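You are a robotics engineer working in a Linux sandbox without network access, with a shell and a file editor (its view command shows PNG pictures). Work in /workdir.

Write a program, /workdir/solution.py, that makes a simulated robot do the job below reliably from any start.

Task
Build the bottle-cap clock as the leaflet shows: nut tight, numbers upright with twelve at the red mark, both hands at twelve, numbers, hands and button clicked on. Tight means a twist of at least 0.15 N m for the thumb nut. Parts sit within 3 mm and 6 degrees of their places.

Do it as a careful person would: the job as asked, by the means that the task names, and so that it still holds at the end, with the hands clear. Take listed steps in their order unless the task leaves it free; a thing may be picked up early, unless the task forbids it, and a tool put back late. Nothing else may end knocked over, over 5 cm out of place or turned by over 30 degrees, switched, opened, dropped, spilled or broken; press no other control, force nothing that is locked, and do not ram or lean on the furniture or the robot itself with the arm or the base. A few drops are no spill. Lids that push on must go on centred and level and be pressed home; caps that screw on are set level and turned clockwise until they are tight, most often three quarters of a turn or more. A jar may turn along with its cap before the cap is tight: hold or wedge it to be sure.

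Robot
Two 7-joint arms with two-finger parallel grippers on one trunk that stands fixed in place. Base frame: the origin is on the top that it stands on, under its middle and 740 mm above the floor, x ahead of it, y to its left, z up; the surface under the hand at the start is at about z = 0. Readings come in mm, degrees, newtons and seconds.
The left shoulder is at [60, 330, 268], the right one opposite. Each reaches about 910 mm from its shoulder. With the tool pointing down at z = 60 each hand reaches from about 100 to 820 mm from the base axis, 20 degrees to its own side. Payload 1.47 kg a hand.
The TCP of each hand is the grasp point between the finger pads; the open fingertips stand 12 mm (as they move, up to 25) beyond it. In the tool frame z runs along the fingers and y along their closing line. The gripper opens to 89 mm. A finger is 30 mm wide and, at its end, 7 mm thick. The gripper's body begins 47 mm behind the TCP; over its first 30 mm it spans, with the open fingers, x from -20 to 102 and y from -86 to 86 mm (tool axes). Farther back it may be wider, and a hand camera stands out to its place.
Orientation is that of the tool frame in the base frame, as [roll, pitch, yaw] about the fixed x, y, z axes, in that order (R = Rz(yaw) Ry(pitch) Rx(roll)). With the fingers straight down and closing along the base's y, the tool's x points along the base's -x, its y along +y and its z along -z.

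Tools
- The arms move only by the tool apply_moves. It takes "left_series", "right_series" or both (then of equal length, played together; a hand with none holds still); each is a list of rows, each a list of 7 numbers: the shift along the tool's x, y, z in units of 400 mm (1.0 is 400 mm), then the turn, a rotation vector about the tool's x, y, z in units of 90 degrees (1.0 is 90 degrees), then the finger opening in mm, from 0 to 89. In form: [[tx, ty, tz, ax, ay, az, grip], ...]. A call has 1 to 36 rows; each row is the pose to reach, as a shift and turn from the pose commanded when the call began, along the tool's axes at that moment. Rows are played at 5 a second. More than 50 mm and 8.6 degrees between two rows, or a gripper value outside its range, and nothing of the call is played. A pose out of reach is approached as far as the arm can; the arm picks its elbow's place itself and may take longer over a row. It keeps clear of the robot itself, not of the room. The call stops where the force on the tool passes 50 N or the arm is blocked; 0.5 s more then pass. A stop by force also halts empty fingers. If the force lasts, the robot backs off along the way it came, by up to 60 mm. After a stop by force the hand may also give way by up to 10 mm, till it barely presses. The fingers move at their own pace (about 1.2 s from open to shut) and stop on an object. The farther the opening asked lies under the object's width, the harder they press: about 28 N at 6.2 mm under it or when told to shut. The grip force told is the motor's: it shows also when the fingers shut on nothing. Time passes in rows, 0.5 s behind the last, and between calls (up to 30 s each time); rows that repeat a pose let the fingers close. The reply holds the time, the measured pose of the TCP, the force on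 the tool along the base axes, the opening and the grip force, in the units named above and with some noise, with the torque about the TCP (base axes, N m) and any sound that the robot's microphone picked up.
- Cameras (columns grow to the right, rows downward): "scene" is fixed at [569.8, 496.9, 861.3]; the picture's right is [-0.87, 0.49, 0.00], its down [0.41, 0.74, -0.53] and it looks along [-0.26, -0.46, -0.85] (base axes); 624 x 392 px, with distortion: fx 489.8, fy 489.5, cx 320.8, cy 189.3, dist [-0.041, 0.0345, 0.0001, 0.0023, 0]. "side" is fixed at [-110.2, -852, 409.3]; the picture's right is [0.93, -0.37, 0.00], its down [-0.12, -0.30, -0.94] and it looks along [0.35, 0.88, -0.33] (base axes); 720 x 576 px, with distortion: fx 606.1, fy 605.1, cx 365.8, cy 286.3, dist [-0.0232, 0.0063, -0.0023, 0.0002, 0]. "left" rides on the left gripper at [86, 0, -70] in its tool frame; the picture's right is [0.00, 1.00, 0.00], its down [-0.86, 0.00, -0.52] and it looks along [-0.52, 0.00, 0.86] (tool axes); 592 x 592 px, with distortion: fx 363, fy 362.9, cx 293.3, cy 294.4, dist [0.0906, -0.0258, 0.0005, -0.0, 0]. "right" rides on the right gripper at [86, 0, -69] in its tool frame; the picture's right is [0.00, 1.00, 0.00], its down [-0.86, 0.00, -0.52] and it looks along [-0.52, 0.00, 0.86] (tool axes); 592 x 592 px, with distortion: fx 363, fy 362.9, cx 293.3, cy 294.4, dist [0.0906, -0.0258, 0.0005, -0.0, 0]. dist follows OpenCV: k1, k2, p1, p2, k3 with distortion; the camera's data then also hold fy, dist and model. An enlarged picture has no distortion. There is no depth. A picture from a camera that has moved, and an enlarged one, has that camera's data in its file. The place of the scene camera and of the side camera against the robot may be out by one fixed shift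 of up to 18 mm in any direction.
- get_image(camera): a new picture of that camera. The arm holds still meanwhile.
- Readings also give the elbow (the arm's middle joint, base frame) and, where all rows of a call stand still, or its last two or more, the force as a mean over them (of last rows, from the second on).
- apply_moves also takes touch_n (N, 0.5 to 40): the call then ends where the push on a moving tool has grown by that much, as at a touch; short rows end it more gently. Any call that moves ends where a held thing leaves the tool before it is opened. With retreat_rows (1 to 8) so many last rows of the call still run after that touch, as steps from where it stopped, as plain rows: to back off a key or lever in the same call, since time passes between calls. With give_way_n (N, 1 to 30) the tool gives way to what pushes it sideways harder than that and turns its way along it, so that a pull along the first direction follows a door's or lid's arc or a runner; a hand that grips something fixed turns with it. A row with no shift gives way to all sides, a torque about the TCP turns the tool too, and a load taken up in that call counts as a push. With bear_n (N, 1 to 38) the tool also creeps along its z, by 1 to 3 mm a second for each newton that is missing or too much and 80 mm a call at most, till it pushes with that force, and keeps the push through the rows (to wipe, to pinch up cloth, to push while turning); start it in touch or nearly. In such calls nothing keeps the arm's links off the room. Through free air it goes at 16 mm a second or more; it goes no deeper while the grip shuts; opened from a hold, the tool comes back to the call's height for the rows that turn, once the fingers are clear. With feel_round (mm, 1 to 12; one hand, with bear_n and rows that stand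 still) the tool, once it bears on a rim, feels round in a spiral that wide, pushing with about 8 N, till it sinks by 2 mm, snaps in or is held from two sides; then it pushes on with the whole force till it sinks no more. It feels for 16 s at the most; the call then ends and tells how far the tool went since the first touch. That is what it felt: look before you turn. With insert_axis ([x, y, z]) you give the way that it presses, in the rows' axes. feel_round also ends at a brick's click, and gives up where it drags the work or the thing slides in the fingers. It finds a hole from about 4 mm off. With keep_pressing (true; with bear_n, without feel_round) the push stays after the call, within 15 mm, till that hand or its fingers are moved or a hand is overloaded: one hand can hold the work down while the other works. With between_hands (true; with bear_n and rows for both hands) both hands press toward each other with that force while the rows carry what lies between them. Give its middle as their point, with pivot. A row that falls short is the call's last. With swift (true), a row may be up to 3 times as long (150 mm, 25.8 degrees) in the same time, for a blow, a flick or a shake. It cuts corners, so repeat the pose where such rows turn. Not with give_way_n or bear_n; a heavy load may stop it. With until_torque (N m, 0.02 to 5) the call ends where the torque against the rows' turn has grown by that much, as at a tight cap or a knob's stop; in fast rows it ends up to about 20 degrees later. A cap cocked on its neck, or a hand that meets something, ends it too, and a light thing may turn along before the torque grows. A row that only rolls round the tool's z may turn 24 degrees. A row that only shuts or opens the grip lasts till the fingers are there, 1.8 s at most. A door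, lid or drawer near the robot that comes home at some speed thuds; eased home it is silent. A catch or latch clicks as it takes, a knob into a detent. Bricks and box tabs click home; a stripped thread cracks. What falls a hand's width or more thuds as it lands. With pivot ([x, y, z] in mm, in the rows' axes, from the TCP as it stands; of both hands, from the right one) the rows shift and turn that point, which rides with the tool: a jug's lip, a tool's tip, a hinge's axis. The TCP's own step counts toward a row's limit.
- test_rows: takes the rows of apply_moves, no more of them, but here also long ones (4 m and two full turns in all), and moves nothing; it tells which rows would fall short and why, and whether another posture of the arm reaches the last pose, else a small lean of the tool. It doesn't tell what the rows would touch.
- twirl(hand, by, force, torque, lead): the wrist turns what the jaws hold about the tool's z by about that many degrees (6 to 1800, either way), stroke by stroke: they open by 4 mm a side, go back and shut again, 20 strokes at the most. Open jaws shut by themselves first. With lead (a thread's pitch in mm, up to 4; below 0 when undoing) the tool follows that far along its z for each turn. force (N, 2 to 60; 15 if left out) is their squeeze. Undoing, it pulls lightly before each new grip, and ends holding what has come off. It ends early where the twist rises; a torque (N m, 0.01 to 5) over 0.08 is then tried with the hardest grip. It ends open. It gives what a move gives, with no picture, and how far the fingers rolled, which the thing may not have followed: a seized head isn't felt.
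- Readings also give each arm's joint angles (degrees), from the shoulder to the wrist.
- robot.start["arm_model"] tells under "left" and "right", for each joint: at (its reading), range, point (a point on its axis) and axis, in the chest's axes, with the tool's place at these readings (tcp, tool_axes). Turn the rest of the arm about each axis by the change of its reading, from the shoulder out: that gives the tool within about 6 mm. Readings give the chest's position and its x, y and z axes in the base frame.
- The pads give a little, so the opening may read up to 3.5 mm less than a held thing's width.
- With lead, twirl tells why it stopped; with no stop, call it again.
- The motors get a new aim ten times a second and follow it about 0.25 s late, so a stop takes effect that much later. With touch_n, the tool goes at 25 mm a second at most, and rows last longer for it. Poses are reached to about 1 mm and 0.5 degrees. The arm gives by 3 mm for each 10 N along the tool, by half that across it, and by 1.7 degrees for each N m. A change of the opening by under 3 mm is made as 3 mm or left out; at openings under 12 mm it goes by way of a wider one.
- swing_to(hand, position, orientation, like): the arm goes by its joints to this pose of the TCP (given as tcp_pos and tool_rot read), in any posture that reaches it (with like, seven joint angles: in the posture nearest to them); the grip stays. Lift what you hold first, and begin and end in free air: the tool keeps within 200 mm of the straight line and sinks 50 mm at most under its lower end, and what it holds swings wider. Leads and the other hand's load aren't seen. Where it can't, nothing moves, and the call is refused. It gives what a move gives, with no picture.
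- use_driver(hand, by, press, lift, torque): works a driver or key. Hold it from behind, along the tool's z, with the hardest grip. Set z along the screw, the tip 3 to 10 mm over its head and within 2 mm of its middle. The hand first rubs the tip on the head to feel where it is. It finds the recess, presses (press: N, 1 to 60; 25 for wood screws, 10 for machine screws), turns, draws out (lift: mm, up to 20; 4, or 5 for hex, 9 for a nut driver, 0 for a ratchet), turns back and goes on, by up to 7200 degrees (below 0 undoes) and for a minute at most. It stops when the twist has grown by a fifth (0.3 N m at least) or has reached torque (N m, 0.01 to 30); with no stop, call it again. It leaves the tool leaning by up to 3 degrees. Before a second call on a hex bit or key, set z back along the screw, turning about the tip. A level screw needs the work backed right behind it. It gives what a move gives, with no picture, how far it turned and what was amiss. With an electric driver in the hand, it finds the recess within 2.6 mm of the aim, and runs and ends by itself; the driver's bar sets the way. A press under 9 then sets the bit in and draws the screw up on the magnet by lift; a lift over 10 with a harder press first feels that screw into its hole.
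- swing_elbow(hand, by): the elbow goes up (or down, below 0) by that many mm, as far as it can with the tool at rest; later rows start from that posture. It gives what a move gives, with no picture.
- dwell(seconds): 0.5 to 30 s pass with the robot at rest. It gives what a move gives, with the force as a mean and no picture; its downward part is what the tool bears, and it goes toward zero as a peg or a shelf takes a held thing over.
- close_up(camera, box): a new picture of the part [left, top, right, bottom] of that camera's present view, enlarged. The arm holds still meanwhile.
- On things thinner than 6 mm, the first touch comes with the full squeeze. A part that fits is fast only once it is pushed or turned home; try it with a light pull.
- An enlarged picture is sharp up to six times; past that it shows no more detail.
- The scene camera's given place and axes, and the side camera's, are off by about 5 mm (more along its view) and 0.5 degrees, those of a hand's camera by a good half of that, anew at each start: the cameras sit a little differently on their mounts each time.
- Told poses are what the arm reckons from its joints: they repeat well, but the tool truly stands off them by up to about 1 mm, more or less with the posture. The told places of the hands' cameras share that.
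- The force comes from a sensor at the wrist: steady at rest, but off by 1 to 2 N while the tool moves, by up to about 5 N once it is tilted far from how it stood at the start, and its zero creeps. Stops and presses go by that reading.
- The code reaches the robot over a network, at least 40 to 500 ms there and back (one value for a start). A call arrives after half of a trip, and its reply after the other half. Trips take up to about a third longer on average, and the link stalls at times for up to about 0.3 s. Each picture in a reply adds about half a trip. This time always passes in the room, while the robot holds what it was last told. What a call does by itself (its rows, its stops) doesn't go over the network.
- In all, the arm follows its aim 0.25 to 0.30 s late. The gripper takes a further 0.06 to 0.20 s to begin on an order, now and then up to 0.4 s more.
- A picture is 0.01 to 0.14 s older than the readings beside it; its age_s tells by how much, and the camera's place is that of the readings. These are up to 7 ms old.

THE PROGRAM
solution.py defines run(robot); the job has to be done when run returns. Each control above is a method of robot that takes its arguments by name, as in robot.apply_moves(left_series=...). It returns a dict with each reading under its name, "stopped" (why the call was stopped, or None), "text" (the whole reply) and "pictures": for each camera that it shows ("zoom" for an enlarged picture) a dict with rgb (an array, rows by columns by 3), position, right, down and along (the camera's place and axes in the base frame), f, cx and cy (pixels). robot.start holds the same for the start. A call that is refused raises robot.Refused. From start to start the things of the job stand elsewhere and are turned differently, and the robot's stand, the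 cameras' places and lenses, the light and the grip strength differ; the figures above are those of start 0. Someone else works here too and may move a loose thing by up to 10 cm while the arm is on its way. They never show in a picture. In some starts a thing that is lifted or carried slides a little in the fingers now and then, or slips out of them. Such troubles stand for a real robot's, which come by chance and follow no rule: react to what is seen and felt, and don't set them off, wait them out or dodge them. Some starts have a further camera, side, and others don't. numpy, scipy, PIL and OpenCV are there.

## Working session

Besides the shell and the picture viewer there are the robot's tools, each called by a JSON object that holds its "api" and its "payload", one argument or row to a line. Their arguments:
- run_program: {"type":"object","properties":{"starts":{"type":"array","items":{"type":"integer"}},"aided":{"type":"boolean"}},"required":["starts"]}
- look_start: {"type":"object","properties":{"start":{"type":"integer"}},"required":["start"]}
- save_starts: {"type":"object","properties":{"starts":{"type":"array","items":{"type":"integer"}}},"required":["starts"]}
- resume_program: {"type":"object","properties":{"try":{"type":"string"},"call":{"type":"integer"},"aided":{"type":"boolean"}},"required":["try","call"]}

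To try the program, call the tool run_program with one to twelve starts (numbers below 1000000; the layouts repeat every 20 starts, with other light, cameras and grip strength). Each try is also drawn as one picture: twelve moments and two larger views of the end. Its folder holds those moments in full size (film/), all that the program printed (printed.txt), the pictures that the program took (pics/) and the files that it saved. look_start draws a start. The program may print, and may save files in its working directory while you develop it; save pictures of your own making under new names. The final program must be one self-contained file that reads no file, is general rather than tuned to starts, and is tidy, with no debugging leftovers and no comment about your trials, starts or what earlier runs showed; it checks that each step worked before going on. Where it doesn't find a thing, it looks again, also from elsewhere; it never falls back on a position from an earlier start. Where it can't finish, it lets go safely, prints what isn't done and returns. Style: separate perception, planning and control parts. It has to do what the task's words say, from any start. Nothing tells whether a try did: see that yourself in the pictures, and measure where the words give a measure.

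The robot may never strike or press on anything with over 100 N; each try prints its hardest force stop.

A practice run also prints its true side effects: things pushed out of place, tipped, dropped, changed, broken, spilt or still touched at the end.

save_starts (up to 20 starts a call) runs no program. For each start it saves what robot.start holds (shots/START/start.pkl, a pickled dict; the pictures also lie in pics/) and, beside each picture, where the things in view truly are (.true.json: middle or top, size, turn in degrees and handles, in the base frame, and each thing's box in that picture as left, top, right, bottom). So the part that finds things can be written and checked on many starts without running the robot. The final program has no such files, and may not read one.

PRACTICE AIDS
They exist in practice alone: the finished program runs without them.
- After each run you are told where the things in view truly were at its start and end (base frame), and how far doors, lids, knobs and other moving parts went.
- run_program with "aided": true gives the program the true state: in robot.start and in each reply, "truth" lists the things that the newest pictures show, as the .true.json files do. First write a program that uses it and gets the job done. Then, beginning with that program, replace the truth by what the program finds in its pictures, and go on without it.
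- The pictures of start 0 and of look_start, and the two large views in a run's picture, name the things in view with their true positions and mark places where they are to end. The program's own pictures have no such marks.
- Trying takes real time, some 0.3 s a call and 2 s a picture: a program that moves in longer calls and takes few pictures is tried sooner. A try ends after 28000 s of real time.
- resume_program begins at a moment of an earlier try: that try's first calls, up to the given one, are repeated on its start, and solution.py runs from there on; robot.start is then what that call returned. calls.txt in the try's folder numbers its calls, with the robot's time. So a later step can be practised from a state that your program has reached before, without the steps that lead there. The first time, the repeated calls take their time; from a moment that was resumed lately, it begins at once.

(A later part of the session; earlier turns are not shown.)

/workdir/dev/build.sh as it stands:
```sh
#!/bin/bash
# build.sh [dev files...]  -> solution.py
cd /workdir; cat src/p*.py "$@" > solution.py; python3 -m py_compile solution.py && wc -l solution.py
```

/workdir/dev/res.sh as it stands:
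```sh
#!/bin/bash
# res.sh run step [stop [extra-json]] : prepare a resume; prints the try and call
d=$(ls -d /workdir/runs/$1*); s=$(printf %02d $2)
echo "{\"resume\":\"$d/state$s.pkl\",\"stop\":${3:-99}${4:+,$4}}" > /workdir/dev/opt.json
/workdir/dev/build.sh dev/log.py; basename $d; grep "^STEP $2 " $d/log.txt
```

```bash
cd /workdir && cat src/p6* 
```

```text
# ---------------------------------------------------------------------------
# Control: two arms that take turns, and looking for things with them
# ---------------------------------------------------------------------------

# Rounds of views from high above: the arm, and its camera's x and y.
SURVEYS = ((("left", 300, 370), ("left", 300, 30), ("right", 300, -400)),
           (("right", 370, -520), ("right", 380, -200), ("left", 380, 120), ("left", 350, 420)))
SURVEY_HEIGHT, WIDE_HEIGHT, CLOSE_HEIGHT = 520.0, 290.0, 75.0
LOOSE_PARTS = (WASHER, NUT, HOUR_HAND, MINUTE_HAND, BUTTON)


class Crew:
    """Both arms; one works at a time while the other keeps out of its way."""

    def __init__(self, robot):
        self.arms = {side: Arm(robot, side) for side in ("left", "right")}
        self.bench = Bench([arm.chain for arm in self.arms.values()])
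        self.arm = self.arms["left"]
        self.calibrated_on = {}
        self.overviews = []
        self.last_seen = {}

    @property
    def chains(self):
        return [self.arm.chain] + [arm.chain for arm in self.arms.values() if arm is not self.arm]

    @property
    def clicked(self):
        """Whether a click was heard since this was last unset."""
        return any(arm.clicked for arm in self.arms.values())

    @clicked.setter
    def clicked(self, value):
        for arm in self.arms.values():
            arm.clicked = value

    def use(self, chain):
        for arm in self.arms.values():
            if arm.chain is chain:
                self.arm = arm
            else:
                self.park(arm)

    def use_for(self, *points):
        """Sets to work the arm that reaches the points best, with its camera calibrated."""
        def effort(chain):
            tools = [pointing_down(point, bearing(point - chain.foot)) for point in points]
            return sum(strain(chain, tool) for tool in tools) + 0.6 * (chain is not self.arm.chain)

        self.use(min(self.chains, key=effort))
        self.calibrate()

    def park(self, arm):
        goal = parking_pose(arm.chain, self.bench)
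        if gap_between(arm.tool, goal)[0] > 30:
            self.rise(arm)
            arm.swing(goal)

    def rise(self, arm):
        """Lifts the tool into free air."""
        azimuth, radius, z, *_, roll = arm.chain.polar(arm.tool, arm.angles)
        stands = (azimuth, np.clip(radius, 270, 430)), (np.clip(azimuth, -45, 45), 300), (0, 350)
        goals = [arm.chain.from_polar((*stand, 260, 0, 0, roll)) for stand in stands]
        if z < 220 and not arm.reach_any(goals, self.obstacles()):
            raise Trouble(f"the {arm.side} arm found no clear way up")

    def freshen(self):
        """Brings the arm back into its usual posture, elbow up."""
        self.rise(self.arm)
        azimuth, radius, z, *_ = self.arm.chain.polar(self.arm.tool)
        self.arm.swing(self.arm.chain.from_polar((azimuth, np.clip(radius, 270, 400), max(z, 280), 0, 0, 0)))

    def obstacles(self):
        return self.bench.obstacles()

    def visit(self, point, height, rolls):
        """Takes the camera to a vantage near each roll in turn, beginning at the nearer end."""
        arm, obstacles = self.arm, self.obstacles()
        arm.opening = max(arm.opening, 89.0 if height > 150 else 60.0)
        now = arm.chain.polar(arm.tool, arm.angles)[5]
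        visited = []
        for roll in sorted(rolls, reverse=abs(max(rolls) - now) < abs(min(rolls) - now)):
            if arm.reach_any(itertools.islice(vantages(arm, point, height, roll, visited, obstacles), 8), obstacles):
                visited.append(arm.tool)
                yield arm

    def look_from(self, point, height, rolls, size=None):
        """Views of a point from as many sides as there are rolls, or from two at least."""
        views = [arm.look(point if size else None, size) for arm in self.visit(point, height, rolls)]
        if len(views) < min(len(rolls), 2):
            raise Trouble(f"the {self.arm.side} arm has no vantage of {np.round(point)}")
        return views

    def go_look(self, point, height, roll=0):
        """Takes the camera to one vantage of a point."""
        if not any(self.visit(point, height, (roll,))):
            raise Trouble(f"the {self.arm.side} arm has no vantage of {np.round(point)}")

    def survey(self, stands):
        """Views of the whole table from high above."""
        views = []
        for side, x, y in stands:
            self.use(self.arms[side].chain)
            self.rise(self.arm)
            self.arm.swing(overhead_pose(self.arm, (x, y, SURVEY_HEIGHT)))
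            self.arm.set_fingers(89)
            if not self.arm.lens.cast.any():
                self.arm.lens.learn_cast(self.arm.look())
            views.append(self.arm.look())
        return views

    def get_bearings(self):
        """Finds the large things, the papers and the movement."""
        bench, views = self.bench, []
        for stands in SURVEYS:
            views += self.survey(stands)
            for thing in (CRADLE, DIAL, TRAY, STRIP):
                taken = [bench.solids(other)[0] for other in bench.poses]
                pose = bench.poses.get(thing, find_large(views, thing, RISER_TOP * (thing is DIAL), taken))
                if pose is not None:
                    bench.poses[thing] = pose
            missing = [thing.name for thing in (CRADLE, DIAL, TRAY, STRIP) if thing not in bench.poses]
            if not missing:
                break
        else:
            raise Trouble(f"not found: {', '.join(missing)}")
        bench.poses[DIAL] = facing_right_way(views, DIAL, bench.poses[DIAL])
        bench.stands = [RISER.moved(shift(z=-RISER_TOP) @ bench.poses[DIAL])]
        for chain, other in itertools.permutations(self.chains):
            chain.neighbour = other.solids(parking_pose(other, bench))
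        self.add_overviews(views)

    def add_overviews(self, views):
        """Learns from wide views where the papers stand and where the table is bare."""
        self.overviews += views
        self.bench.papers = find_papers(self.overviews, self.bench.stands[:1] + self.bench.solids(DIAL)[:1])
        grid = map_grid((150, 560))
        roomy = bare_table(self.overviews, grid) > 45
        self.bench.bare_spots = list(grid[::5, ::5][roomy[::5, ::5]])

    def calibrate(self):
        """Measures how the working arm's camera sits, on the cradle or on the board once that lies there."""
        arm, bench = self.arm, self.bench
        thing = DIAL if DIAL in bench.fitted else CRADLE
        if self.calibrated_on.get(arm.side) is thing:
            return
        guess = level(bench.poses[thing])
        guess[2, 3] = CRADLE_SEAT * (thing is DIAL)
        point = carry(guess, thing.middle)
        views = [view for height, rolls in ((215, (0,)), (100, (-120, -40, 40, 120)))
                 for view in self.look_from(point, height, rolls, 1.15 * thing.size)]
        others = [solid for part in bench.fitted if part is not thing for solid in bench.solids(part)]
        own_poses = [find_near(view, thing, guess) for view in views]
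        pose = calibrate(views, thing.shape, guess, own_poses, others)
        pose = facing_right_way(views, thing, pose)
        if agreement(views, thing.shape, pose, None, others) < 0.45:
            raise Trouble(f"the {arm.side} camera does not show the {thing.name} as expected")
        bench.move(thing, pose)
        self.calibrated_on[arm.side] = thing

    def see(self, part, guess, spread, reach, others=None):
        """The part's pose near the guess, from where the camera stands; None if it isn't there."""
        point = carry(guess, part.middle)
        view = self.arm.look(point, 1.15 * part.size + 16)
        if others is None:
            others = self.bench.near(point, part)
        pose, shown = refine([view], part, guess, spread, reach, others)
        return pose if shown > WELL_SEEN + 0.1 * (part in HANDS) else None

    def see_on_shaft(self, hand):
        """The pose of a hand on the shaft, from where the camera stands; None if it isn't there."""
        seat = self.bench.seat(hand)
        view = self.arm.look(place_of(seat), 2 * hand.size)
        pose, shown = hand_on_shaft(view, hand, seat, self.bench.near(place_of(seat), hand))
        return pose if shown > FULLY_SEEN else None

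    def check_base(self):
        """Measures anew the cradle, or the board once that lies on it, from where the camera stands."""
        arm, bench = self.arm, self.bench
        thing = DIAL if DIAL in bench.fitted else CRADLE
        others = [solid for part in bench.fitted if part is not thing for solid in bench.solids(part)]
        if arm.load:
            others += [solid.moved(arm.tool @ arm.load.hold) for solid in arm.load.part.shape.solids]
        view = arm.look(carry(bench.poses[thing], thing.middle), 1.05 * thing.size)
        pose = fit([view], thing.shape, bench.poses[thing], (2, 2, 0.5, 0.1, 0.1, 0.7), (3, 2, 1.4, 1, 0.6), None, others)
        if agreement([view], thing.shape, pose, None, others) < 0.4:
            raise Trouble(f"the {thing.name} does not show where it was")
        bench.move(thing, pose)

    def measure_shaft(self):
        """Measures where the movement's shaft stands."""
        bench = self.bench
        views = self.look_from(carry(bench.poses[MOVEMENT], (0, 0, 42)), 65, (-45, 45), 60)
        self.check_base()
        others = [solid for part in bench.fitted if part is not MOVEMENT for solid in bench.solids(part)]
        pose = fit(views, SHAFT, bench.poses[MOVEMENT], (2, 2, 0.5, 0, 0, 0), (2, 1.5, 1, 0.6, 0.4, 0.3), None, others)
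        if agreement(views, SHAFT, pose, None, others) < 0.35:
            raise Trouble("the shaft does not show in the middle of the board")
        bench.poses[MOVEMENT] = pose

    def wide_views(self, point, enlarged=False):
        """A wide view around a point, if an arm gets there, and four enlarged parts of it if asked for."""
        self.use_for(point)
        tiles = [(point + (x, y, 30), 150) for x, y in itertools.product((-50, 50), repeat=2) if enlarged]
        return [arm.look(*tile) for arm in self.visit(point, WIDE_HEIGHT, (0,)) for tile in [(), *tiles]]

    def take_stock(self):
        """Finds the loose parts about the strip and reads the caps on the tray."""
        bench = self.bench
        views = self.wide_views(place_of(bench.poses[STRIP]) + (30, 0, 0))
        for view in views:
            bench.poses[STRIP] = level(find_near(view, STRIP, bench.poses[STRIP], held=True))
        self.add_overviews(views)
        self.read_caps()
        for part in LOOSE_PARTS:
            self.find_in(views, part)
        if WASHER in bench.poses:
            x, y, z = place_of(bench.poses[WASHER])
            bench.stands += [turned_body([(radius, 0), (radius, max(z + top, 1))], 12, (x, y))
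                             for radius, top in ((8.5, -1), (3.5, 7))]

    def read_caps(self):
        """Measures the tray, wherever it has got to, and reads the caps on its posts."""
        bench = self.bench
        point = carry(bench.poses[TRAY], (0, 0, 25))
        self.use_for(point)
        unread = [cap for cap in CAPS if cap not in bench.fitted]
        for arm in self.visit(point, 210, (-90, 90)):
            view = arm.look(point, 280)
            bench.move(TRAY, level(find_near(view, TRAY, bench.poses[TRAY], held=True)))
            read = read_tray(view, bench.poses[TRAY])
            bench.poses.update({cap: read[cap] for cap in unread if cap in read})
            unread = [cap for cap in unread if cap not in read]
            if not unread:
                break

    def find_in(self, views, part):
        """Takes a close look at what the wide views show of the part's paint; tells whether that was the part."""
        if part is DIAL:
            return self.find_board(views)
        blobs = [blob for view in views for blob in blobs_of(view, part, self.bench.lookalikes(part), 12)]
        tried = []
        for merit, view, pixel in sorted(blobs, key=lambda blob: -blob[0]):
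            point = self.on_surface(view, pixel, part)
            if merit > 0.1 and len(tried) < 3 and all(length(point - other) > 25 for other in tried):
                tried.append(point)
                if self.locate(part, point):
                    return True
        return False

    def on_surface(self, view, pixel, part):
        """The point just above whatever lies under a pixel."""
        points = np.array([view.at_height(pixel, z) for z in range(70, 0, -2)])
        gaps = np.min([solid.distance(points) for solid in self.bench.obstacles(part)], axis=0)
        return points[np.argmax((gaps < 4) | (points[:, 2] < 5))]

    def locate(self, part, point):
        """Measures from three sides how a part lies near the point; tells whether it is there.

        The nut looks the same from both ends; its top is taken to be where it was last.
        """
        bench = self.bench
        self.use_for(point, place_of(bench.poses[CRADLE]))
        views = [arm.look(point, 1.3 * part.size + 55) for arm in self.visit(point, CLOSE_HEIGHT + part.size / 2, (-90, 0, 90))]
        others = bench.near(point - 5 * UP, part)
        pose = pose_near(views, part, point, bench.lookalikes(part), others) if len(views) > 1 else None
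        if pose is None:
            return False
        top = self.last_seen[part][:3, 2] if part is NUT and part in self.last_seen else UP
        if part in (WASHER, NUT) and pose[:3, 2] @ top < 0:
            pose = part.turned_over(pose)
        if tilt_of(pose) < 4:
            pose = refine(views, part, level(pose), (1, 1, 1, 0, 0, 2), 1, others)[0]
        bench.poses[part] = pose
        if bench.lies_on(TRAY, point):
            self.check_tray(views, point)
        return True

    def check_tray(self, views, point):
        """Measures the posts and the caps about a point of the tray in close views."""
        bench = self.bench
        others = bench.near(point * (1, 1, 0), TRAY)
        pose = fit(views, POSTS, bench.poses[TRAY], (1.5, 1.5, 0, 0, 0, 0.3), (2, 1.4, 1, 0.6), None, others)
        if agreement(views, POSTS, pose, None, others) > 0.4:
            bench.poses[TRAY] = pose
        for cap in CAPS:
            if cap in bench.poses and length(place_of(bench.poses[cap]) - point) < 55:
                pose, shown = refine(views, cap, bench.poses[cap], (1.5, 1.5, 1, 3, 3, 5), 2, bench.near(point, cap))
                if shown > FULLY_SEEN:
                    bench.poses[cap] = pose

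    def find_board(self, views):
        guess = find_large(views, DIAL, RISER_TOP)
        if guess is None:
            return False
        point = carry(guess, DIAL.middle)
        self.use_for(point, place_of(self.bench.poses[CRADLE]))
        views = self.look_from(point, 210, (-60, 60), 330)
        pose = fit(views, DIAL.shape, find_near(views[-1], DIAL, guess), (5, 5, 15, 5, 5, 3), (6, 4, 3, 2, 1.4, 1, 0.6))
        if agreement(views, DIAL.shape, pose) < WELL_SEEN:
            return False
        self.bench.poses[DIAL] = facing_right_way(views, DIAL, level(pose) if tilt_of(pose) < 1 else pose)
        return True

    def forget(self, part, pose):
        """Notes that a part has to be looked for, and where to begin."""
        self.bench.poses.pop(part, None)
        self.last_seen[part] = pose

    def search(self, part):
        """Looks for a part where it was last seen, then where it may have got to, then everywhere."""
        bench = self.bench
        bench.poses.pop(part, None)
        if part in CAPS:
            self.read_caps()
        if part in bench.poses or (part not in self.last_seen and self.find_in(self.overviews, part)):
            return
        for pose in [self.last_seen.get(part, self.arm.tool)] + [bench.poses[thing] for thing in (CRADLE, STRIP, TRAY)]:
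            if self.find_in(self.wide_views(place_of(pose) * (1, 1, 0), enlarged=part is WASHER), part):
                return
        for stands in SURVEYS:
            if self.find_in(self.survey(stands), part):
                return
        raise Missing(f"the {part.name} is nowhere to be seen")
```

```bash
cd /workdir && cat src/p7* 
```

```text
# ---------------------------------------------------------------------------
# Control: taking a part up, carrying it and putting it down
# ---------------------------------------------------------------------------

SQUEEZE, STRADDLE = 8.0, 9.5
TOUCH, CLICK_FORCE = 3.5, 32.0
NUDGES = [np.zeros(3)] * 2 + [radius * heading(angle) for radius, first in ((0.7, 0), (1.5, 45))
                              for angle in range(first, 360, 90)]


def way_out(tool):
    """The direction nearest to up in which open fingers pass by what is between them."""
    return unit(UP - tool[:3, 1] * tool[2, 1])


class Handler(Crew):
    def __init__(self, robot):
        super().__init__(robot)
        self.setbacks = 0

    def plan(self, part, targets, most_effort):
        """The best plan that an arm can follow, or None; its arm is set to work.

        For every second setback of the present step one plan is passed over.
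        """
        source = self.bench.poses[part]
        source = shift(z=-min(carry(source, part.corners)[:, 2].min(), 0)) @ source
        refused, chosen = [], []
        for plan in plan_moves(self.chains, part, source, targets, self.bench.obstacles(part), most_effort):
            ends = source @ plan.grasp, plan.target @ plan.grasp
            if all(chain is not plan.chain or wrists_apart(end, tool) for chain, tool in refused for end in ends):
                self.use(plan.chain)
                out_of_reach = [(plan.chain, end) for end in ends if self.arm.way_to(shift(z=HOVER) @ end) is None]
                refused += out_of_reach
                chosen += [] if out_of_reach else [plan]
                if len(chosen) > self.setbacks // 2 or len(refused) > 10:
                    break
        if not chosen:
            return None
        self.use(chosen[-1].chain)
        self.calibrate()
        return chosen[-1]

    def take(self, part, plan):
        """Goes over the part, makes sure that it is still there, grips it and lifts it."""
        arm, bench = self.arm, self.bench
        source = bench.poses[part]
        out = way_out(source @ plan.grasp)
        arm.opening = plan.grip.width + plan.room
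        arm.travel(frame(out * (2 * HOVER if part is DIAL else HOVER)) @ source @ plan.grasp, self.obstacles())
        spread = (2, 2, 0.3, 0, 0, 3) if tilt_of(source) < 1 else (1, 1, 1, 1, 1, 1)
        seen = self.see(part, source, spread, 3)
        if seen is None:
            self.forget(part, source)
            raise Trouble(f"the {part.name} is no longer where it was")
        grasp = seen @ plan.grasp
        bench.poses[part] = seen
        arm.move(frame(out * min(plan.grip.band[1] + 8, 20)) @ grasp)
        blocked = arm.feel_to(grasp, TOUCH, pace=1.5 if plan.grip.graze else 3) > 1.5 + plan.grip.graze
        self.forget(part, seen)
        if blocked:
            raise Trouble(f"the fingers met something on their way to the {part.name}")
        arm.load, self.clicked = Load(part, plan.grip.width, inverse(arm.tool) @ seen, seen), False
        arm.set_fingers(plan.grip.width - SQUEEZE)
        self.check_grip()
        arm.back_off(out * LIFT, pace=8)

    def check_grip(self):
        arm = self.arm
        part = arm.load.part
        self.last_seen[part] = arm.tool @ arm.load.hold
        if not arm.is_holding():
            arm.load = None
            raise Trouble(f"the {part.name} is not in the fingers; they read {arm.width} mm")

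    def check_load(self):
        """Measures how the part sits in the fingers."""
        arm, load = self.arm, self.arm.load
        self.check_grip()
        guess = arm.tool @ load.hold
        view = arm.look(carry(guess, load.part.middle), 1.15 * load.part.size + 16)
        pose, shown = pose_in_fingers(view, load.part, guess, carry(arm.tool, (0, 0, fingertip(arm.width) - 3)))
        if shown < WELL_SEEN:
            raise Trouble(f"the {load.part.name} does not sit in the fingers as it was taken")
        load.hold = inverse(arm.tool) @ pose

    def bring(self, pose):
        """Carries the load to this pose of its own."""
        self.arm.travel(pose @ inverse(self.arm.load.hold), self.obstacles())
        self.check_load()

    def release(self):
        """Opens the fingers a little; the part is taken to stay where it is."""
        arm, load = self.arm, self.arm.load
        self.bench.poses[load.part] = arm.tool @ load.hold
        arm.load = None
        arm.set_fingers(max(load.width, arm.width) + RELEASE_ROOM)

    def withdraw(self, by=HOVER):
        self.arm.move(frame(way_out(self.arm.aim) * by) @ self.arm.aim, pace=15)

    def set_down(self, pose):
        """From above, lowers the load to a pose or until it touches, and leaves it there."""
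        arm, part = self.arm, self.arm.load.part
        arm.feel_to(pose @ inverse(arm.load.hold), TOUCH)
        self.release()
        self.forget(part, pose)
        self.withdraw()

    def put_aside(self, part, point):
        """Sets a part down on the bare table near a point, more upright than it lay if need be; tells whether it could."""
        bench = self.bench
        spots = bench.free_spots(part, point)
        plans = (self.plan(part, resting_targets(part, spots, *way), 5)
                 for way in ways_to_rest(part, tilt_of(bench.poses[part])))
        plan = next(filter(None, plans), None)
        if plan:
            self.take(part, plan)
            self.bring(shift(z=20) @ plan.target)
            self.set_down(plan.target)
            self.relocate(part, shift(z=-carry(plan.target, part.corners)[:, 2].min()) @ plan.target)
        return plan is not None

    def relocate(self, part, pose):
        """Finds a part that has been left at about this pose."""
        self.forget(part, pose)
        if not self.locate(part, carry(pose, part.middle)):
            self.search(part)

    def make_room(self, part):
        """For a part that no grasp gets at, takes a loose neighbour away, or else draws the part into the open."""
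        bench = self.bench
        point = carry(bench.poses[part], part.shape.solids[0].corners.mean(axis=0))
        gaps = {other: min(solid.distance(point) for solid in bench.solids(other))
                for other in (NUT, *CAPS, *HANDS, BUTTON) if other in bench.poses and other not in (part, *bench.fitted)}
        if not any(gaps[other] < part.width / 2 + 15 and self.put_aside(other, point) for other in sorted(gaps, key=gaps.get)):
            self.drag(part)

    def drag(self, part):
        """Rests the shut fingers on a part and draws it along."""
        pose = self.bench.poses[part]
        drags = plan_drags(self.chains, part, pose, self.bench.obstacles(part))
        for chain, tool, way in itertools.islice(drags, 8 * self.setbacks, 8 * self.setbacks + 8):
            self.use(chain)
            self.calibrate()
            arm = self.arm
            arm.opening = 0.0
            if arm.reach_any([shift(z=20) @ tool], self.obstacles()):
                self.forget(part, pose)
                arm.feel_to(shift(z=-5) @ tool, TOUCH, pace=2)
                arm.bear(shift(z=-1.5) @ arm.aim, 1.0)
                arm.feel_to(frame(way) @ arm.aim, 12)
                arm.back_off(HOVER * UP)
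                return self.relocate(part, frame(way) @ pose)
        self.forget(part, pose)
        raise Trouble(f"the fingers cannot get at the {part.name}")

    def insert(self, part, spin):
        """Lowers the load into its seat, turned by spin; where it catches, tries again a little aside."""
        arm, seat = self.arm, SEATS[part]
        self.bring(shift(z=seat.mouth + 4 + part.size / 8) @ self.bench.seat(part) @ spin)
        if part is not DIAL:
            self.check_base()
        for nudge in NUDGES:
            goal = frame(nudge) @ self.bench.seat(part) @ spin @ inverse(arm.load.hold)
            arm.move(shift(z=seat.mouth + 2) @ goal, pace=5)
            arm.feel_to(shift(z=seat.drop - 0.5) @ goal, seat.push, pace=1.5)
            self.check_grip()
            if arm.tool[2, 3] - goal[2, 3] < seat.slack:
                return
            arm.move(shift(z=seat.mouth + 4) @ goal, pace=5)
            self.check_load()
        raise Trouble(f"the {part.name} catches above its seat")

    def upright_grasp(self, part, pose):
        """The tool's pose, straight down and turned as little as may be, for a part in its seat.

        On a cap the fingers close toward the shaft, where there are no neighbours.
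        """
        seat = self.bench.seat(part)
        step = 180 if part.period == 360 else part.period
        yaw = yaw_of(seat) + bearing(peg_place(part.number)) + 90 if part.number else yaw_of(pose @ part.grips[0].holds[0])
        yaw += step * round(wrap(yaw_of(self.arm.aim) - yaw) / step)
        return pointing_down((*seat[:2, 3], pose[2, 3] + (0 if part.number else 1.5) + fingertip(part.width)), yaw)

    def reach_round(self, part, pose):
        """Puts the open fingers on both sides of a part in its seat."""
        arm, grasp = self.arm, self.upright_grasp(part, pose)
        arm.opening = part.width + GRASP_ROOM
        distance, angle = gap_between(arm.aim, grasp)
        if distance > 4 or angle > 10:
            self.come_over(shift(z=15) @ grasp)
        if arm.feel_to(grasp, TOUCH) > 2:
            raise Trouble(f"the fingers met something beside the {part.name}")

    def come_over(self, tool):
        """Goes to a pose over the board; from near by it only rises first."""
        arm = self.arm
        if length(place_of(arm.aim) - place_of(tool)) > 60 or gap_between(arm.aim, tool)[1] > 45:
            arm.travel(tool, self.obstacles())
        else:
            self.withdraw(max(tool[2, 3] - arm.aim[2, 3], 0))
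            arm.move(tool, pace=15)

    def touch_top(self, part):
        """Brings the fingertips down on the top of a part in its seat.

        On a hand they stand on both sides of the shaft, and leave the blade in view.
        """
        arm, bench = self.arm, self.bench
        opening, yaw = (STRADDLE, yaw_of(bench.poses[part])) if part in HANDS else (0, yaw_of(arm.aim))
        tool = pointing_down(place_of(bench.seat(part)) + UP * (part.corners[:, 2].max() + fingertip(opening)), yaw)
        self.come_over(shift(z=7) @ tool)
        arm.set_fingers(opening)
        if arm.feel_to(shift(z=-1) @ tool, TOUCH, pace=1.5) > 5:
            raise Trouble(f"the {part.name} stands too high to be pressed home")

    def press_home(self, part):
        """From a touch, presses on the top of a part and lifts the fingers off it."""
        arm = self.arm
        arm.press(CLICK_FORCE)
        arm.play([shift(z=4) @ arm.aim])
        arm.set_fingers(part.width + GRASP_ROOM)
        self.withdraw(4)

    def put_back(self):
        """Sets the load down where it came from, or else as it hangs on the bare table."""
        arm, load = self.arm, self.arm.load
        hanging = frame(rotation=(arm.tool @ load.hold)[:3, :3])
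        hanging = shift(z=-carry(hanging, load.part.corners)[:, 2].min()) @ hanging
        for pose in [load.source] + [frame(spot) @ hanging for spot in self.bench.free_spots(load.part, place_of(arm.tool))]:
            if arm.reach_any([shift(z=HOVER) @ pose @ inverse(load.hold)], self.obstacles()):
                return self.set_down(pose)
        raise Trouble(f"the {arm.side} arm finds no place for the {load.part.name}")

    def let_go(self):
        """Frees the working arm: puts its load back where it came from and rises."""
        arm = self.arm
        arm.wait()
        arm.reckon()
        if arm.load and not arm.is_holding():
            self.forget(arm.load.part, arm.tool @ arm.load.hold)
            arm.load = None
        if arm.load and self.clicked:
            self.release()
        if arm.load:
            arm.back_off(way_out(arm.aim) * max(20, 100 - arm.aim[2, 3]))
            self.put_back()
        elif arm.aim[2, 3] < 130:
            arm.set_fingers(arm.width + RELEASE_ROOM)
            arm.back_off(way_out(arm.aim) * 50)
        self.freshen()
```

```bash
cd /workdir && cat src/p8* dev/log.py
```

```text
# ---------------------------------------------------------------------------
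# The job: the steps of the leaflet
# ---------------------------------------------------------------------------

LEAFLET = [MOVEMENT, DIAL, WASHER, NUT, *CAPS, HOUR_HAND, MINUTE_HAND, BUTTON]
NUT_TORQUE = 0.25
TRIES = 8


class Builder(Handler):
    def __init__(self, robot):
        super().__init__(robot)
        self.shaft_seen_by = None

    def steps(self):
        yield self.get_bearings
        for part in LEAFLET:
            if part is WASHER:
                yield self.take_stock
            yield functools.partial(self.fit, part)
        yield self.look_over

    def carry_out(self, step):
        """Does a step; after a setback the arm lets go and begins the step anew."""
        self.clicked = False
        for self.setbacks in range(TRIES):
            try:
                if self.setbacks:
                    self.let_go()
                return step()
            except Missing:
                raise
            except (Trouble, self.arm.robot.Refused) as trouble:
                print(f"Setback: {trouble}.")
        raise Trouble(f"a step failed {TRIES} times")

    def fit(self, part):
        """Gets a part from wherever it is into its seat and makes it fast."""
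        bench = self.bench
        if part not in bench.poses or (part is DIAL and part not in self.last_seen):
            self.search(part)
            self.last_seen[part] = bench.poses[part]
        if not self.sits(part):
            self.insert(part, self.fetch(part))
            if part is NUT and (inverse(bench.seat(NUT)) @ self.arm.tool @ self.arm.load.hold)[2, 3] < 2.5:
                self.reject_nut()
            if part is BUTTON:
                self.arm.press(12)
            self.release()
        if part is NUT:
            self.tighten()
        elif part in (*CAPS, *HANDS, BUTTON):
            self.click(part)
        self.confirm(part)
        bench.fitted.append(part)
        if part in (MOVEMENT, DIAL, NUT):
            self.shaft_seen_by = None

    def offset(self, part):
        """How far a part is from its seat: aside, above, tilted and turned."""
        pose = inverse(self.bench.seat(part)) @ self.bench.poses[part]
        return length(pose[:2, 3]), pose[2, 3], tilt_of(pose), wrap(yaw_of(pose), part.period)

    def sits(self, part):
        """Whether the part lies in its seat, if not yet fast; the movement and the board must not ride on a rim."""
        aside, above, tilt, turned = self.offset(part)
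        if part in (MOVEMENT, DIAL):
            return aside < 2.5 and abs(above + math.radians(tilt) * part.size / 2) < 2.3 and abs(turned) < 4
        return aside < 2.5 and -2.5 < above < SEATS[part].slack + 1.5 and tilt < 12 and (abs(turned) < 20 or part not in CAPS)

    def fetch(self, part):
        """Takes the part so that it can go into its seat, and tells by what it is to be turned there.

        A part that lies awry, or out of reach of such a grasp, is first set down on the bare table.
        """
        bench = self.bench
        for _ in range(8):
            source, seat = bench.poses[part], bench.seat(part)
            upright = tilt_of(source) < 5 or part in (WASHER, DIAL)
            plan = upright and self.plan(part, fixed_targets(part, seat), 3.5)
            if plan:
                if part not in (MOVEMENT, *CAPS) and self.shaft_seen_by is not self.arm:
                    self.measure_shaft()
                    self.shaft_seen_by = self.arm
                self.take(part, plan)
                return turn(z=yaw_of(inverse(seat) @ plan.target))
            if not self.put_aside(part, place_of((source + seat) / 2 if upright else source)):
                self.make_room(part)
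        raise Trouble(f"the {part.name} does not come to lie upright")

    def see_seated(self, part, spread):
        """Measures a part in its seat from where the camera stands; None if it doesn't show."""
        bench = self.bench
        pose = self.see_on_shaft(part) if part in HANDS else self.see(part, bench.poses[part], spread, 3)
        if pose is not None:
            bench.poses[part] = pose
        return pose

    def inspect(self, part, spread):
        """Measures a part in its seat from where the camera stands, or else from other sides."""
        guess = self.bench.poses[part]
        near = length(place_of(self.arm.tool) - place_of(guess)) < 130 + part.size / 2
        steep = unit(place_of(self.arm.tool @ self.arm.mount) - place_of(guess))[2] > 0.5
        if near and steep and self.see_seated(part, spread) is not None:
            return
        self.withdraw(25 * near)
        for _ in self.visit(carry(guess, part.middle), CLOSE_HEIGHT + part.size / 2, (-60, 60)):
            if self.see_seated(part, spread) is not None:
                return
        self.forget(part, guess)
        raise Trouble(f"the {part.name} does not show in its seat")

    def over_seat(self, part, height):
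        """The part's pose, set level and centred at a height over its seat."""
        return shift(z=height) @ self.bench.seat(part) @ turn(z=self.offset(part)[3])

    def tighten(self):
        """Screws the nut down until the wrist feels that it is tight."""
        arm, bench = self.arm, self.bench
        idle = 0
        for _ in range(8):
            height = self.offset(NUT)[1]
            self.reach_round(NUT, self.over_seat(NUT, max(height, 0)))
            idle += height < 1.5
            if idle > 2:
                self.take_nut_off()
            start = arm.tool[2, 3]
            tight = arm.screw(1800, NUT_TORQUE)
            bench.poses[NUT] = self.over_seat(NUT, max(height + arm.tool[2, 3] - start, 0))
            if tight:
                self.withdraw()
                self.freshen()
                return
            self.inspect(NUT, (0.3, 0.3, 3, 1, 1, 10))
        raise Trouble("the nut does not become tight")

    def take_nut_off(self):
        """Grips a nut that spins freely on the washer, so that it is set aside and then turned over."""
        arm, bench = self.arm, self.bench
        pose = bench.poses.pop(NUT)
        spot = bench.free_spots(NUT, place_of(pose), 1)[0]
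        arm.load = Load(NUT, NUT.width, inverse(arm.tool) @ pose, frame(spot, pose[:3, :3]))
        arm.set_fingers(NUT.width - SQUEEZE)
        self.reject_nut()

    def reject_nut(self):
        """The thread only bites with the nut the right way up."""
        load = self.arm.load
        load.hold, load.source = NUT.turned_over(load.hold), NUT.turned_over(load.source)
        raise Trouble("the nut does not catch the thread this way up")

    def aim(self, part):
        """Brings a part in its seat down to its catch; a cap is also twisted until its number stands upright."""
        arm, bench = self.arm, self.bench
        for _ in range(5):
            self.inspect(part, (0.7, 0.7, 3, 4, 4, 6))
            if not self.sits(part):
                raise Trouble(f"the {part.name} does not sit in its place")
            _, above, _, turned = self.offset(part)
            if self.clicked or (above < 3.5 and (abs(turned) < 2.5 or part in HANDS)):
                return
            pose = self.over_seat(part, above)
            self.reach_round(part, pose)
            grasp = inverse(pose) @ arm.aim
            arm.set_fingers(part.width - SQUEEZE)
            arm.move(pose @ turn(z=-turned) @ grasp, pace=2)
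            arm.feel_to(bench.seat(part) @ grasp, TOUCH, pace=1.5)
            bench.poses[part] = arm.tool @ inverse(grasp)
            arm.set_fingers(part.width + GRASP_ROOM)
        raise Trouble(f"the {part.name} does not settle in its seat")

    def set_to_twelve(self, hand):
        """Turns a hand with the fingertips that rest on it; left loose, it would swing off again."""
        arm, seat = self.arm, self.bench.seat(hand)
        arm.move(shift(z=-1.5) @ arm.aim)
        for _ in range(6):
            if self.see_seated(hand, None) is None:
                raise Trouble(f"the {hand.name} does not show under the fingers")
            turned = self.offset(hand)[3]
            if abs(turned) < 1.2 or self.clicked:
                return
            arm.move(seat @ turn(z=-turned) @ inverse(seat) @ arm.aim)
        raise Trouble(f"the {hand.name} does not follow the fingers")

    def click(self, part):
        """Makes sure that a part points the right way and presses it home, unless it has clicked already."""
        if part is not BUTTON:
            self.aim(part)
        if not self.clicked:
            self.touch_top(part)
            if part in HANDS:
                self.set_to_twelve(part)
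            self.press_home(part)
        if not self.clicked:
            raise Trouble(f"the {part.name} does not click")

    def confirm(self, part):
        """Checks by a picture that the part is where it belongs."""
        arm, bench = self.arm, self.bench
        if arm.aim[2, 3] < 150:
            self.withdraw(max(SEATS[part].mouth, 20) if part is not DIAL else 70)
        if part in (MOVEMENT, DIAL, *CAPS):
            self.inspect(part, (1.5, 1.5, 1, 1, 1, 3))
        else:
            self.go_look(place_of(bench.poses[part]), CLOSE_HEIGHT)
            self.check_base()
            bench.poses[part] = self.over_seat(part, 0)
            self.inspect(part, (0.3, 0.3, 3, 2, 2, 10))
        aside, above, tilt, turned = self.offset(part)
        if not self.sits(part) or abs(above) > 2.5 or tilt > 6 or (abs(turned) > 5.5 and part.period == 360):
            raise Trouble(f"the {part.name} is {aside:.1f} mm aside, {above:.1f} mm high and turned by {turned:.0f} degrees")

    def look_over(self):
        """Checks in one last view that all the parts are still in place."""
        bench = self.bench
        self.go_look(carry(bench.poses[DIAL], DIAL.middle), 130)
        self.check_base()
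        view = self.arm.look(carry(bench.poses[DIAL], DIAL.middle), 220)
        for part in (*CAPS, *HANDS, BUTTON):
            if refine([view], part, bench.poses[part], (1, 1, 0.3, 0, 0, 2), 1, bench.obstacles(part))[1] < 0.3:
                print(f"The {part.name} does not show clearly in the last view.")

    def stand_clear(self):
        for arm in self.arms.values():
            self.park(arm)


def run(robot):
    builder = Builder(robot)
    try:
        for step in builder.steps():
            builder.carry_out(step)
        closing = [builder.stand_clear]
    except Trouble as trouble:
        print(f"Giving up: {trouble}.")
        closing = [builder.let_go, builder.stand_clear]
    for action in closing:
        try:
            action()
        except (Trouble, robot.Refused) as trouble:
            print(f"While clearing the hands: {trouble}.")
    undone = [part.name for part in LEAFLET if part not in builder.bench.fitted]
    print(f"Not fitted: {', '.join(undone)}." if undone else "The clock is built.")


# ---- development logging (not part of the final program) ----
import pickle as _pk, time as _tm, traceback as _tb, os as _os, json as _js, builtins as _bi
_LOG=open('log.txt','a'); _N=[0]; _T0=_tm.time(); _CALLS=[0]; _LASTV=[None]
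def L(*a):
    _bi.print(*[np.round(x,2).tolist() if isinstance(x,np.ndarray) else (round(float(x),2) if isinstance(x,(float,np.floating)) else x) for x in a],file=_LOG,flush=True)
def print(*a): L('PRINT',*a); _bi.print(*a)
def P6(p): return None if p is None else np.r_[place_of(p),yaw_of(p),tilt_of(p)]
def _wrap(owner,name):
    def deco(f):
        old=owner[name] if isinstance(owner,dict) else getattr(owner,name)
        def new(*a,**k): return f(old,*a,**k)
        if isinstance(owner,dict): owner[name]=new
        else: setattr(owner,name,new)
    return deco
_G=globals()
@_wrap(Arm,'note')
def _(old,self,reply):
    old(self,reply)
    extra=[l for l in reply['text'].split('\n') if not l.startswith(('left_','right_','chest','time_s')) and 'joints allow' not in l and l.strip() and not l.startswith('truth')]
    if reply is not self.robot.start: L('   ',self.side[0],'#%d'%_CALLS[0],reply['time_s'],np.r_[place_of(self.tool),yaw_of(self.tool),180-tilt_of(self.tool)].round(1),'w',self.width,'F',self.force,*[e.replace('; the commanded pose now lies on the row\'s line, as far along as the tool got','').replace('the force on the tool changed by as much as was asked','TOUCH')[:330] for e in extra])
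@_wrap(Arm,'look')
def _(old,self,point=None,size=None):
    v=old(self,point,size); _N[0]+=1; v.n=_N[0]
    _pk.dump(dict(rgb=v.rgb.astype(np.uint8),f=v.focal,cx=v.centre[0],cy=v.centre[1],position=v.told[:3,3],right=v.told[:3,0],down=v.told[:3,1],along=v.told[:3,2],tcp=place_of(v.tool),R=v.tool[:3,:3],w=self.width,offset=self.lens.offset,cast=self.lens.cast,side=self.side),open(f'v{v.n:03d}.pkl','wb'))
    L('    view',v.n,self.side[0],'#%d'%_CALLS[0]); _LASTV[0]=v
    return v
@_wrap(Arm,'rehearse')
def _(old,self,poses):
    r=old(self,poses)
    if 'fall short' in r: L('    cannot play',P6(poses[-1]),re.sub(r'row [0-9, ]+ \(|; it does with.*','',r.replace('\n',' '))[:200])
    return r
@_wrap(_G,'pose_in_fingers')
def _(old,view,part,guess,middle):
    _QUIET[0]=1
    try: pose,shown=old(view,part,guess,middle)
    finally: _QUIET[0]=0
    d=six_of(inverse(view.tool)@pose@inverse(guess)@view.tool); m=carry(inverse(view.tool),middle)
    L('  held' if length(d[3:])<3.5 else '  SLID',part.name,'v',view.n,P6(pose),'tool d',np.r_[carry(motion(d),m)-m,d[3:]],'shown',shown)
    SHOW(view,[(part.shape,pose)]+([(part.label,pose)] if part.label else []))
    return pose,shown
def SHOW(v,items,tag=''):
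    im=np.clip(v.rgb[:,:,::-1]*1.2,0,255).astype(np.uint8).copy()
    for shape,pose in items:
        for q in edges_in_sight(v,shape,pose,(),False)[1]: cv2.circle(im,(int(q[0]*16),int(q[1]*16)),14,(255,0,255),-1,cv2.LINE_AA,4)
    cv2.imwrite(f'o{getattr(v,"n",0):03d}{tag}.jpg',im)
_QUIET=[0]
@_wrap(_G,'refine')
def _(old,views,part,guess,spread,reach,others=()):
    pose,shown=old(views,part,guess,spread,reach,others)
    if not _QUIET[0]:
        L('  refine',part.name,'v',[getattr(v,'n',0) for v in views],P6(pose),'d',six_of(inverse(guess)@pose),'shown',shown)
        if len(views)==1: SHOW(views[0],[(part.shape,pose)]+([(part.label,pose)] if part.label else []))
    return pose,shown
@_wrap(_G,'pose_near')
def _(old,views,part,*a):
    _QUIET[0]=1; t=_tm.process_time()
    try: pose=old(views,part,*a); shown=pose is not None and refine(views,part,pose,(.1,)*6,0.4,a[2])[1]
    finally: _QUIET[0]=0
    L('  near',part.name,[v.n for v in views],P6(pose),'shown',shown,'cpu',_tm.process_time()-t)
    for v in views: SHOW(v,[(part.shape,pose)] if pose is not None else [])
    return pose
@_wrap(_G,'agreement')
def _(old,views,shape,pose,paint=None,others=()):
    r=old(views,shape,pose,paint,others)
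    name={id(CRADLE.shape):'cradle',id(DIAL.shape):'dial',id(SHAFT):'shaft',id(POSTS):'posts'}.get(id(shape))
    if name and not _QUIET[0]:
        L('  agree',name,[getattr(v,'n',0) for v in views],P6(pose),r)
        for v in views: SHOW(v,[(shape,pose)])
    return r
@_wrap(_G,'calibrate')
def _(old,views,*a):
    r=old(views,*a); L('  lens',six_of(views[0].lens.offset),views[0].lens.cast); return r
@_wrap(_G,'find_large')
def _(old,views,thing,*a):
    r=old(views,thing,*a); L('  large',thing.name,P6(r)); return r
@_wrap(_G,'read_tray')
def _(old,view,tray):
    r=old(view,tray); L('  tray',P6(tray),{c.number:P6(p).round().tolist()[:4] for c,p in r.items()}); SHOW(view,[(TRAY.shape,tray)]+[(c.label,p) for c,p in r.items()]); return r
@_wrap(Handler,'plan')
def _(old,self,part,*a):
    t=_tm.process_time(); r=old(self,part,*a); s=self.bench.poses[part]
    tl=lambda p: np.r_[place_of(p),yaw_of(p),180-tilt_of(p)].round(1)
    L('  plan',part.name,*(('L' if r.chain.foot[1]>0 else 'R','grasp',tl(s@r.grasp),'to',tl(r.target@r.grasp),'part',P6(r.target),'room',r.room,'hold',place_of(inverse(r.grasp))) if r else ('NONE',)),'cpu',_tm.process_time()-t); return r
@_wrap(Builder,'offset')
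def _(old,self,part):
    r=old(self,part)
    if r[0]<20: L('  offset',part.name,np.array(r))
    return r
for _n in ('take','insert','tighten','aim','touch_top','press_home','confirm','let_go','search','locate','set_down','check_load','measure_shaft','look_over','put_aside','read_caps','make_room','drag'):
    if hasattr(Builder,_n):
        @_wrap(Builder,_n)
        def _(old,self,*a,_n=_n):
            L(' >',_n,*[x.name if isinstance(x,Thing) else x for x in a if isinstance(x,Thing) or (isinstance(x,np.ndarray) and x.ndim==1)]); return old(self,*a)
class _Proxy:
    def __init__(s,robot): s._r=robot; s.start=robot.start; s.Refused=robot.Refused
    def __getattr__(s,name):
        f=getattr(s._r,name)
        def call(**k):
            _CALLS[0]+=1
            try: s.last=f(**k)
            except s.Refused as e: L('    REFUSED',name,str(e)[:300]); raise
            return s.last
        return call
def _kit(): return {t.name:t for t in (CRADLE,STRIP,TRAY,*LEAFLET)}
class _Pk(_pk.Pickler):
    def persistent_id(s,o):
        if isinstance(o,Thing): return o.name
        if isinstance(o,_Proxy): return '@robot'
def _save(b,i):
    for v in b.overviews: v._paints={}
    _Pk(open(f'state{i:02d}.pkl','wb')).dump(dict(b=b.__dict__,i=i,calls=_CALLS[0]))
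def _load(path,robot):
    class U(_pk.Unpickler):
        def persistent_load(s,k): return robot if k=='@robot' else _kit()[k]
        def find_class(s,m,n): return _G[n] if n in _G and isinstance(_G[n],type) and not m.startswith(('numpy','scipy')) else super().find_class(m,n)
    return U(open(path,'rb')).load()
class _Pk2(_Pk):
    def reducer_override(s,o):
        if isinstance(o,type) and _G.get(o.__name__) is o and o.__module__==Arm.__module__: return (_bi.eval,('__KIT__["%s"]'%o.__name__,))
        return NotImplemented
_bi.__KIT__=_G; _Pk=_Pk2
_STATE=[None]; _OPT=_js.load(open('/workdir/dev/opt.json')) if _os.path.exists('/workdir/dev/opt.json') else {}
@_wrap(Builder,'__init__')
def _(old,self,robot):
    if 'left' in robot.start.get('pictures',{}): return old(self,robot)
    st=_STATE[0]=_load(_OPT['resume'],robot); self.__dict__.update(st['b']); _CALLS[0]=st['calls']
    for k,v in _OPT.get('attrs',{}).items(): self.__dict__.setdefault(k,eval(v))
    if 'sync' in _OPT:
        robot.last=r=robot.dwell(seconds=0.5)
        for a in self.arms.values(): a.note(r); a.reckon(); a.opening=min(a.width,89.0)
        self.arm=self.arms[_OPT['sync']]
    if 'exec' in _OPT: exec(_OPT['exec'],_G,dict(self=self,K=_kit()))
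@_wrap(Builder,'steps')
def _(old,self):
    for i,step in enumerate(old(self)):
        if _STATE[0] and i<_OPT.get('from',_STATE[0]['i']) or i in _OPT.get('skip',()): continue
        if i>=_OPT.get('stop',99): return
        L('STEP',i,getattr(step,'__name__',None) or step.args[0].name,'after call',_CALLS[0],'real',round(_tm.time()-_T0))
        try: _save(self,i)
        except Exception: L(_tb.format_exc())
        yield step
@_wrap(_G,'run')
def _(old,robot):
    try: old(_Proxy(robot))
    except Exception: L(_tb.format_exc()); _bi.print(_tb.format_exc()[-600:])
    L('real',_tm.time()-_T0,'calls',_CALLS[0],'views',_N[0])
@_wrap(Builder,'__init__')
def _(old,self,robot):
    old(self,robot)
    for k,v in list(self.last_seen.items()):
        if np.shape(v)==(3,): self.last_seen[k]=frame(v)
    if not hasattr(self.bench,'back_row'):
        self.bench.back_row=box((BACK_ROW + 15, TABLE_X[1] + 100), TABLE_Y, (0, 230)); self.bench.stands=[s for s in self.bench.stands if abs(s.high[2]-28)>1e-6]
    for c,o in itertools.permutations(self.chains):
        if not hasattr(c,'neighbour'): c.neighbour=o.solids(parking_pose(o,self.bench))
    _RNG[0]=np.random.default_rng(int(abs(sum(robot.start['left_joint angles']))*10)+_OPT.get('seed',0))
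    for part in LEAFLET:
        for pat,spec in _OPT.get('drops',{}).items():
            if re.fullmatch(pat,part.name) and _RNG[0].random()<spec[0]: _DROP[part]=list(_RNG[0].uniform(*spec[1:3],size=spec[3] if len(spec)>3 else 1).round(2))
    if _DROP: L('DROPS',{p.name:list(map(float,v)) for p,v in _DROP.items()})
@_wrap(_G,'hand_on_shaft')
def _(old,view,part,seat,others):
    _QUIET[0]=1
    try: pose,shown=old(view,part,seat,others)
    finally: _QUIET[0]=0
    L('  onshaft',part.name,'v',view.n,P6(inverse(seat)@pose),'shown',shown); SHOW(view,[(part.shape,pose)])
    return pose,shown

_DROP={}; _RNG=[None]; _INS=[0]; _BLD=[None]
@_wrap(Builder,'insert')
def _(old,self,*a):
    _INS[0]=1; _BLD[0]=self
    try: return old(self,*a)
    finally: _INS[0]=0
@_wrap(Arm,'follow')
def _(old,self,way,pace=40.0):
    if self.load and _DROP.get(self.load.part) and _INS[0] and length((place_of(way[-1])-place_of(self.aim))[:2])>60:
        f=_DROP[self.load.part].pop(); _BLD[0].setbacks_reset=True; steps=subdivide([self.aim,*way],pace)[:34]
        d=np.cumsum([length(place_of(b)-place_of(a)) for a,b in zip([self.aim]+steps,steps)])
        k=int(np.searchsorted(d,f*d[-1])); steps=steps[:k+3]; steps+=steps[-1:]*2
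        while gap_between(self.aim,steps[-1])[1]>165: steps.pop()
        rows=self.rows(steps); k=max(0,min(k-1,len(steps)-3))
        for r in list(rows.values())[0][k:]: r[6]=min(89,self.load.width+8)
        L('INJECT',self.load.part.name,'at',carry(steps[k]@self.load.hold,self.load.part.middle))
        self.note(self.robot.apply_moves(**rows)); self.reckon(); self.set_fingers(self.opening)
        raise Trouble('INJECTED drop')
    return old(self,way,pace)
@_wrap(Builder,'carry_out')
def _(old,self,step):
    try: return old(self,step)
    except Trouble as e:
        if not _OPT.get('drops') or not hasattr(step,'args') or step.args[0] in (MOVEMENT,DIAL): raise
        L('PRINT SKIPPED',step.args[0].name,str(e)); self.let_go()
```

```bash
cd /workdir && dev/res.sh 040_start82 4 6 '"sync":"right"' && cat dev/opt.json && cat dev/sum.sh dev/show.sh
```

```text
2869 solution.py
040_start82
STEP 4 washer after call 200 real 202
{"resume":"/workdir/runs/040_start82/state04.pkl","stop":6,"sync":"right"}
#!/bin/bash
# sum.sh run : one line per notable event
for d in /workdir/runs/$1*; do echo "== $(basename $d) $(grep '^real' $d/log.txt | cut -c1-50) last: $(grep ^STEP $d/log.txt | tail -1 | cut -c1-28)"
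awk '/^STEP/{s=$2" "$3" "$4} /PRINT|INJECT |SLID|Traceback|Error|REFUSED|heard: [^s]|> search/{print "  ["s"] "$0}' $d/log.txt | grep -v 'search movement$\|search board$\|clock is built' | sed 's/ after\]/]/; s/PRINT //' | cut -c1-${W:-170} | uniq | head -${N:-14}; done
#!/bin/bash
# show.sh run [from-step [to-step]] : log without motion lines (unless they have extras)
f=$(ls -d /workdir/runs/$1*)/log.txt
awk -v a=${2:-0} -v b=${3:-99} '/^STEP/{s=$2} s>=a&&s<=b' $f | grep -v -E '^    view|cannot play|^  offset' | grep -vP '^    [lr] #.*\]$' | cut -c1-${W:-230}
```

{"api": "resume_program", "payload": {
  "try": "040_start82",
  "call": 244
}}

```text
start 82: the program ran to its end; ended at 815 s after 131 calls; force stops 0; side effects: none; picture: runs/043_start82/film.png
truly, at the start (base frame, mm): clock movement middle [140.0, 148.0, 29.0], turned 24.0 degrees; clock face board middle [326.0, 283.0, 42.0], turned -89.0 degrees; steel washer middle [411.0, -169.0, 21.0], turned -89.0 degrees; number cap middle [164.0, -215.0, 26.0], turned -62.0 degrees; number cap middle [178.0, -265.0, 26.0], turned -99.0 degrees; number cap middle [193.0, -315.0, 26.0], turned -69.0 degrees; number cap middle [207.0, -365.0, 26.0], turned -44.0 degrees; number cap middle [214.0, -201.0, 26.0], turned -84.0 degrees; number cap middle [228.0, -251.0, 26.0], turned -56.0 degrees; number cap middle [243.0, -301.0, 26.0], turned -106.0 degrees; number cap middle [257.0, -351.0, 26.0], turned -66.0 degrees; number cap middle [264.0, -186.0, 26.0], turned -89.0 degrees; number cap middle [278.0, -236.0, 26.0], turned -50.0 degrees; number cap middle [293.0, -286.0, 26.0], turned -80.0 degrees; number cap middle [307.0, -336.0, 26.0], turned -39.0 degrees; thumb nut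 middle [477.0, -228.0, 15.0], turned 104.0 degrees
truly, at the end (base frame, mm): clock movement middle [357.0, 0.0, 41.0], turned -91.0 degrees; clock face board middle [345.0, -1.0, 35.0], turned -90.0 degrees; steel washer middle [345.0, 0.0, 34.0], turned -79.0 degrees; number cap middle [164.0, -215.0, 26.0], turned -62.0 degrees; number cap middle [178.0, -265.0, 26.0], turned -99.0 degrees; number cap middle [193.0, -315.0, 26.0], turned -69.0 degrees; number cap middle [207.0, -365.0, 26.0], turned -44.0 degrees; number cap middle [214.0, -201.0, 26.0], turned -84.0 degrees; number cap middle [228.0, -251.0, 26.0], turned -56.0 degrees; number cap middle [243.0, -301.0, 26.0], turned -106.0 degrees; number cap middle [257.0, -351.0, 26.0], turned -66.0 degrees; number cap middle [264.0, -186.0, 26.0], turned -89.0 degrees; number cap middle [278.0, -236.0, 26.0], turned -50.0 degrees; number cap middle [293.0, -286.0, 26.0], turned -80.0 degrees; number cap middle [307.0, -336.0, 26.0], turned -39.0 degrees; thumb nut middle [345.0, 0.0, 39.0], turned 156.0 degrees
Setback: the washer is no longer where it was.
Setback: the washer is not in the fingers; they read 15.7 mm.
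Not fitted: cap 12, cap 3, cap 6, cap 9, cap 1, cap 4, cap 7, cap 10, cap 2, cap 5, cap 8, cap 11, hour hand, minute hand, button.
```

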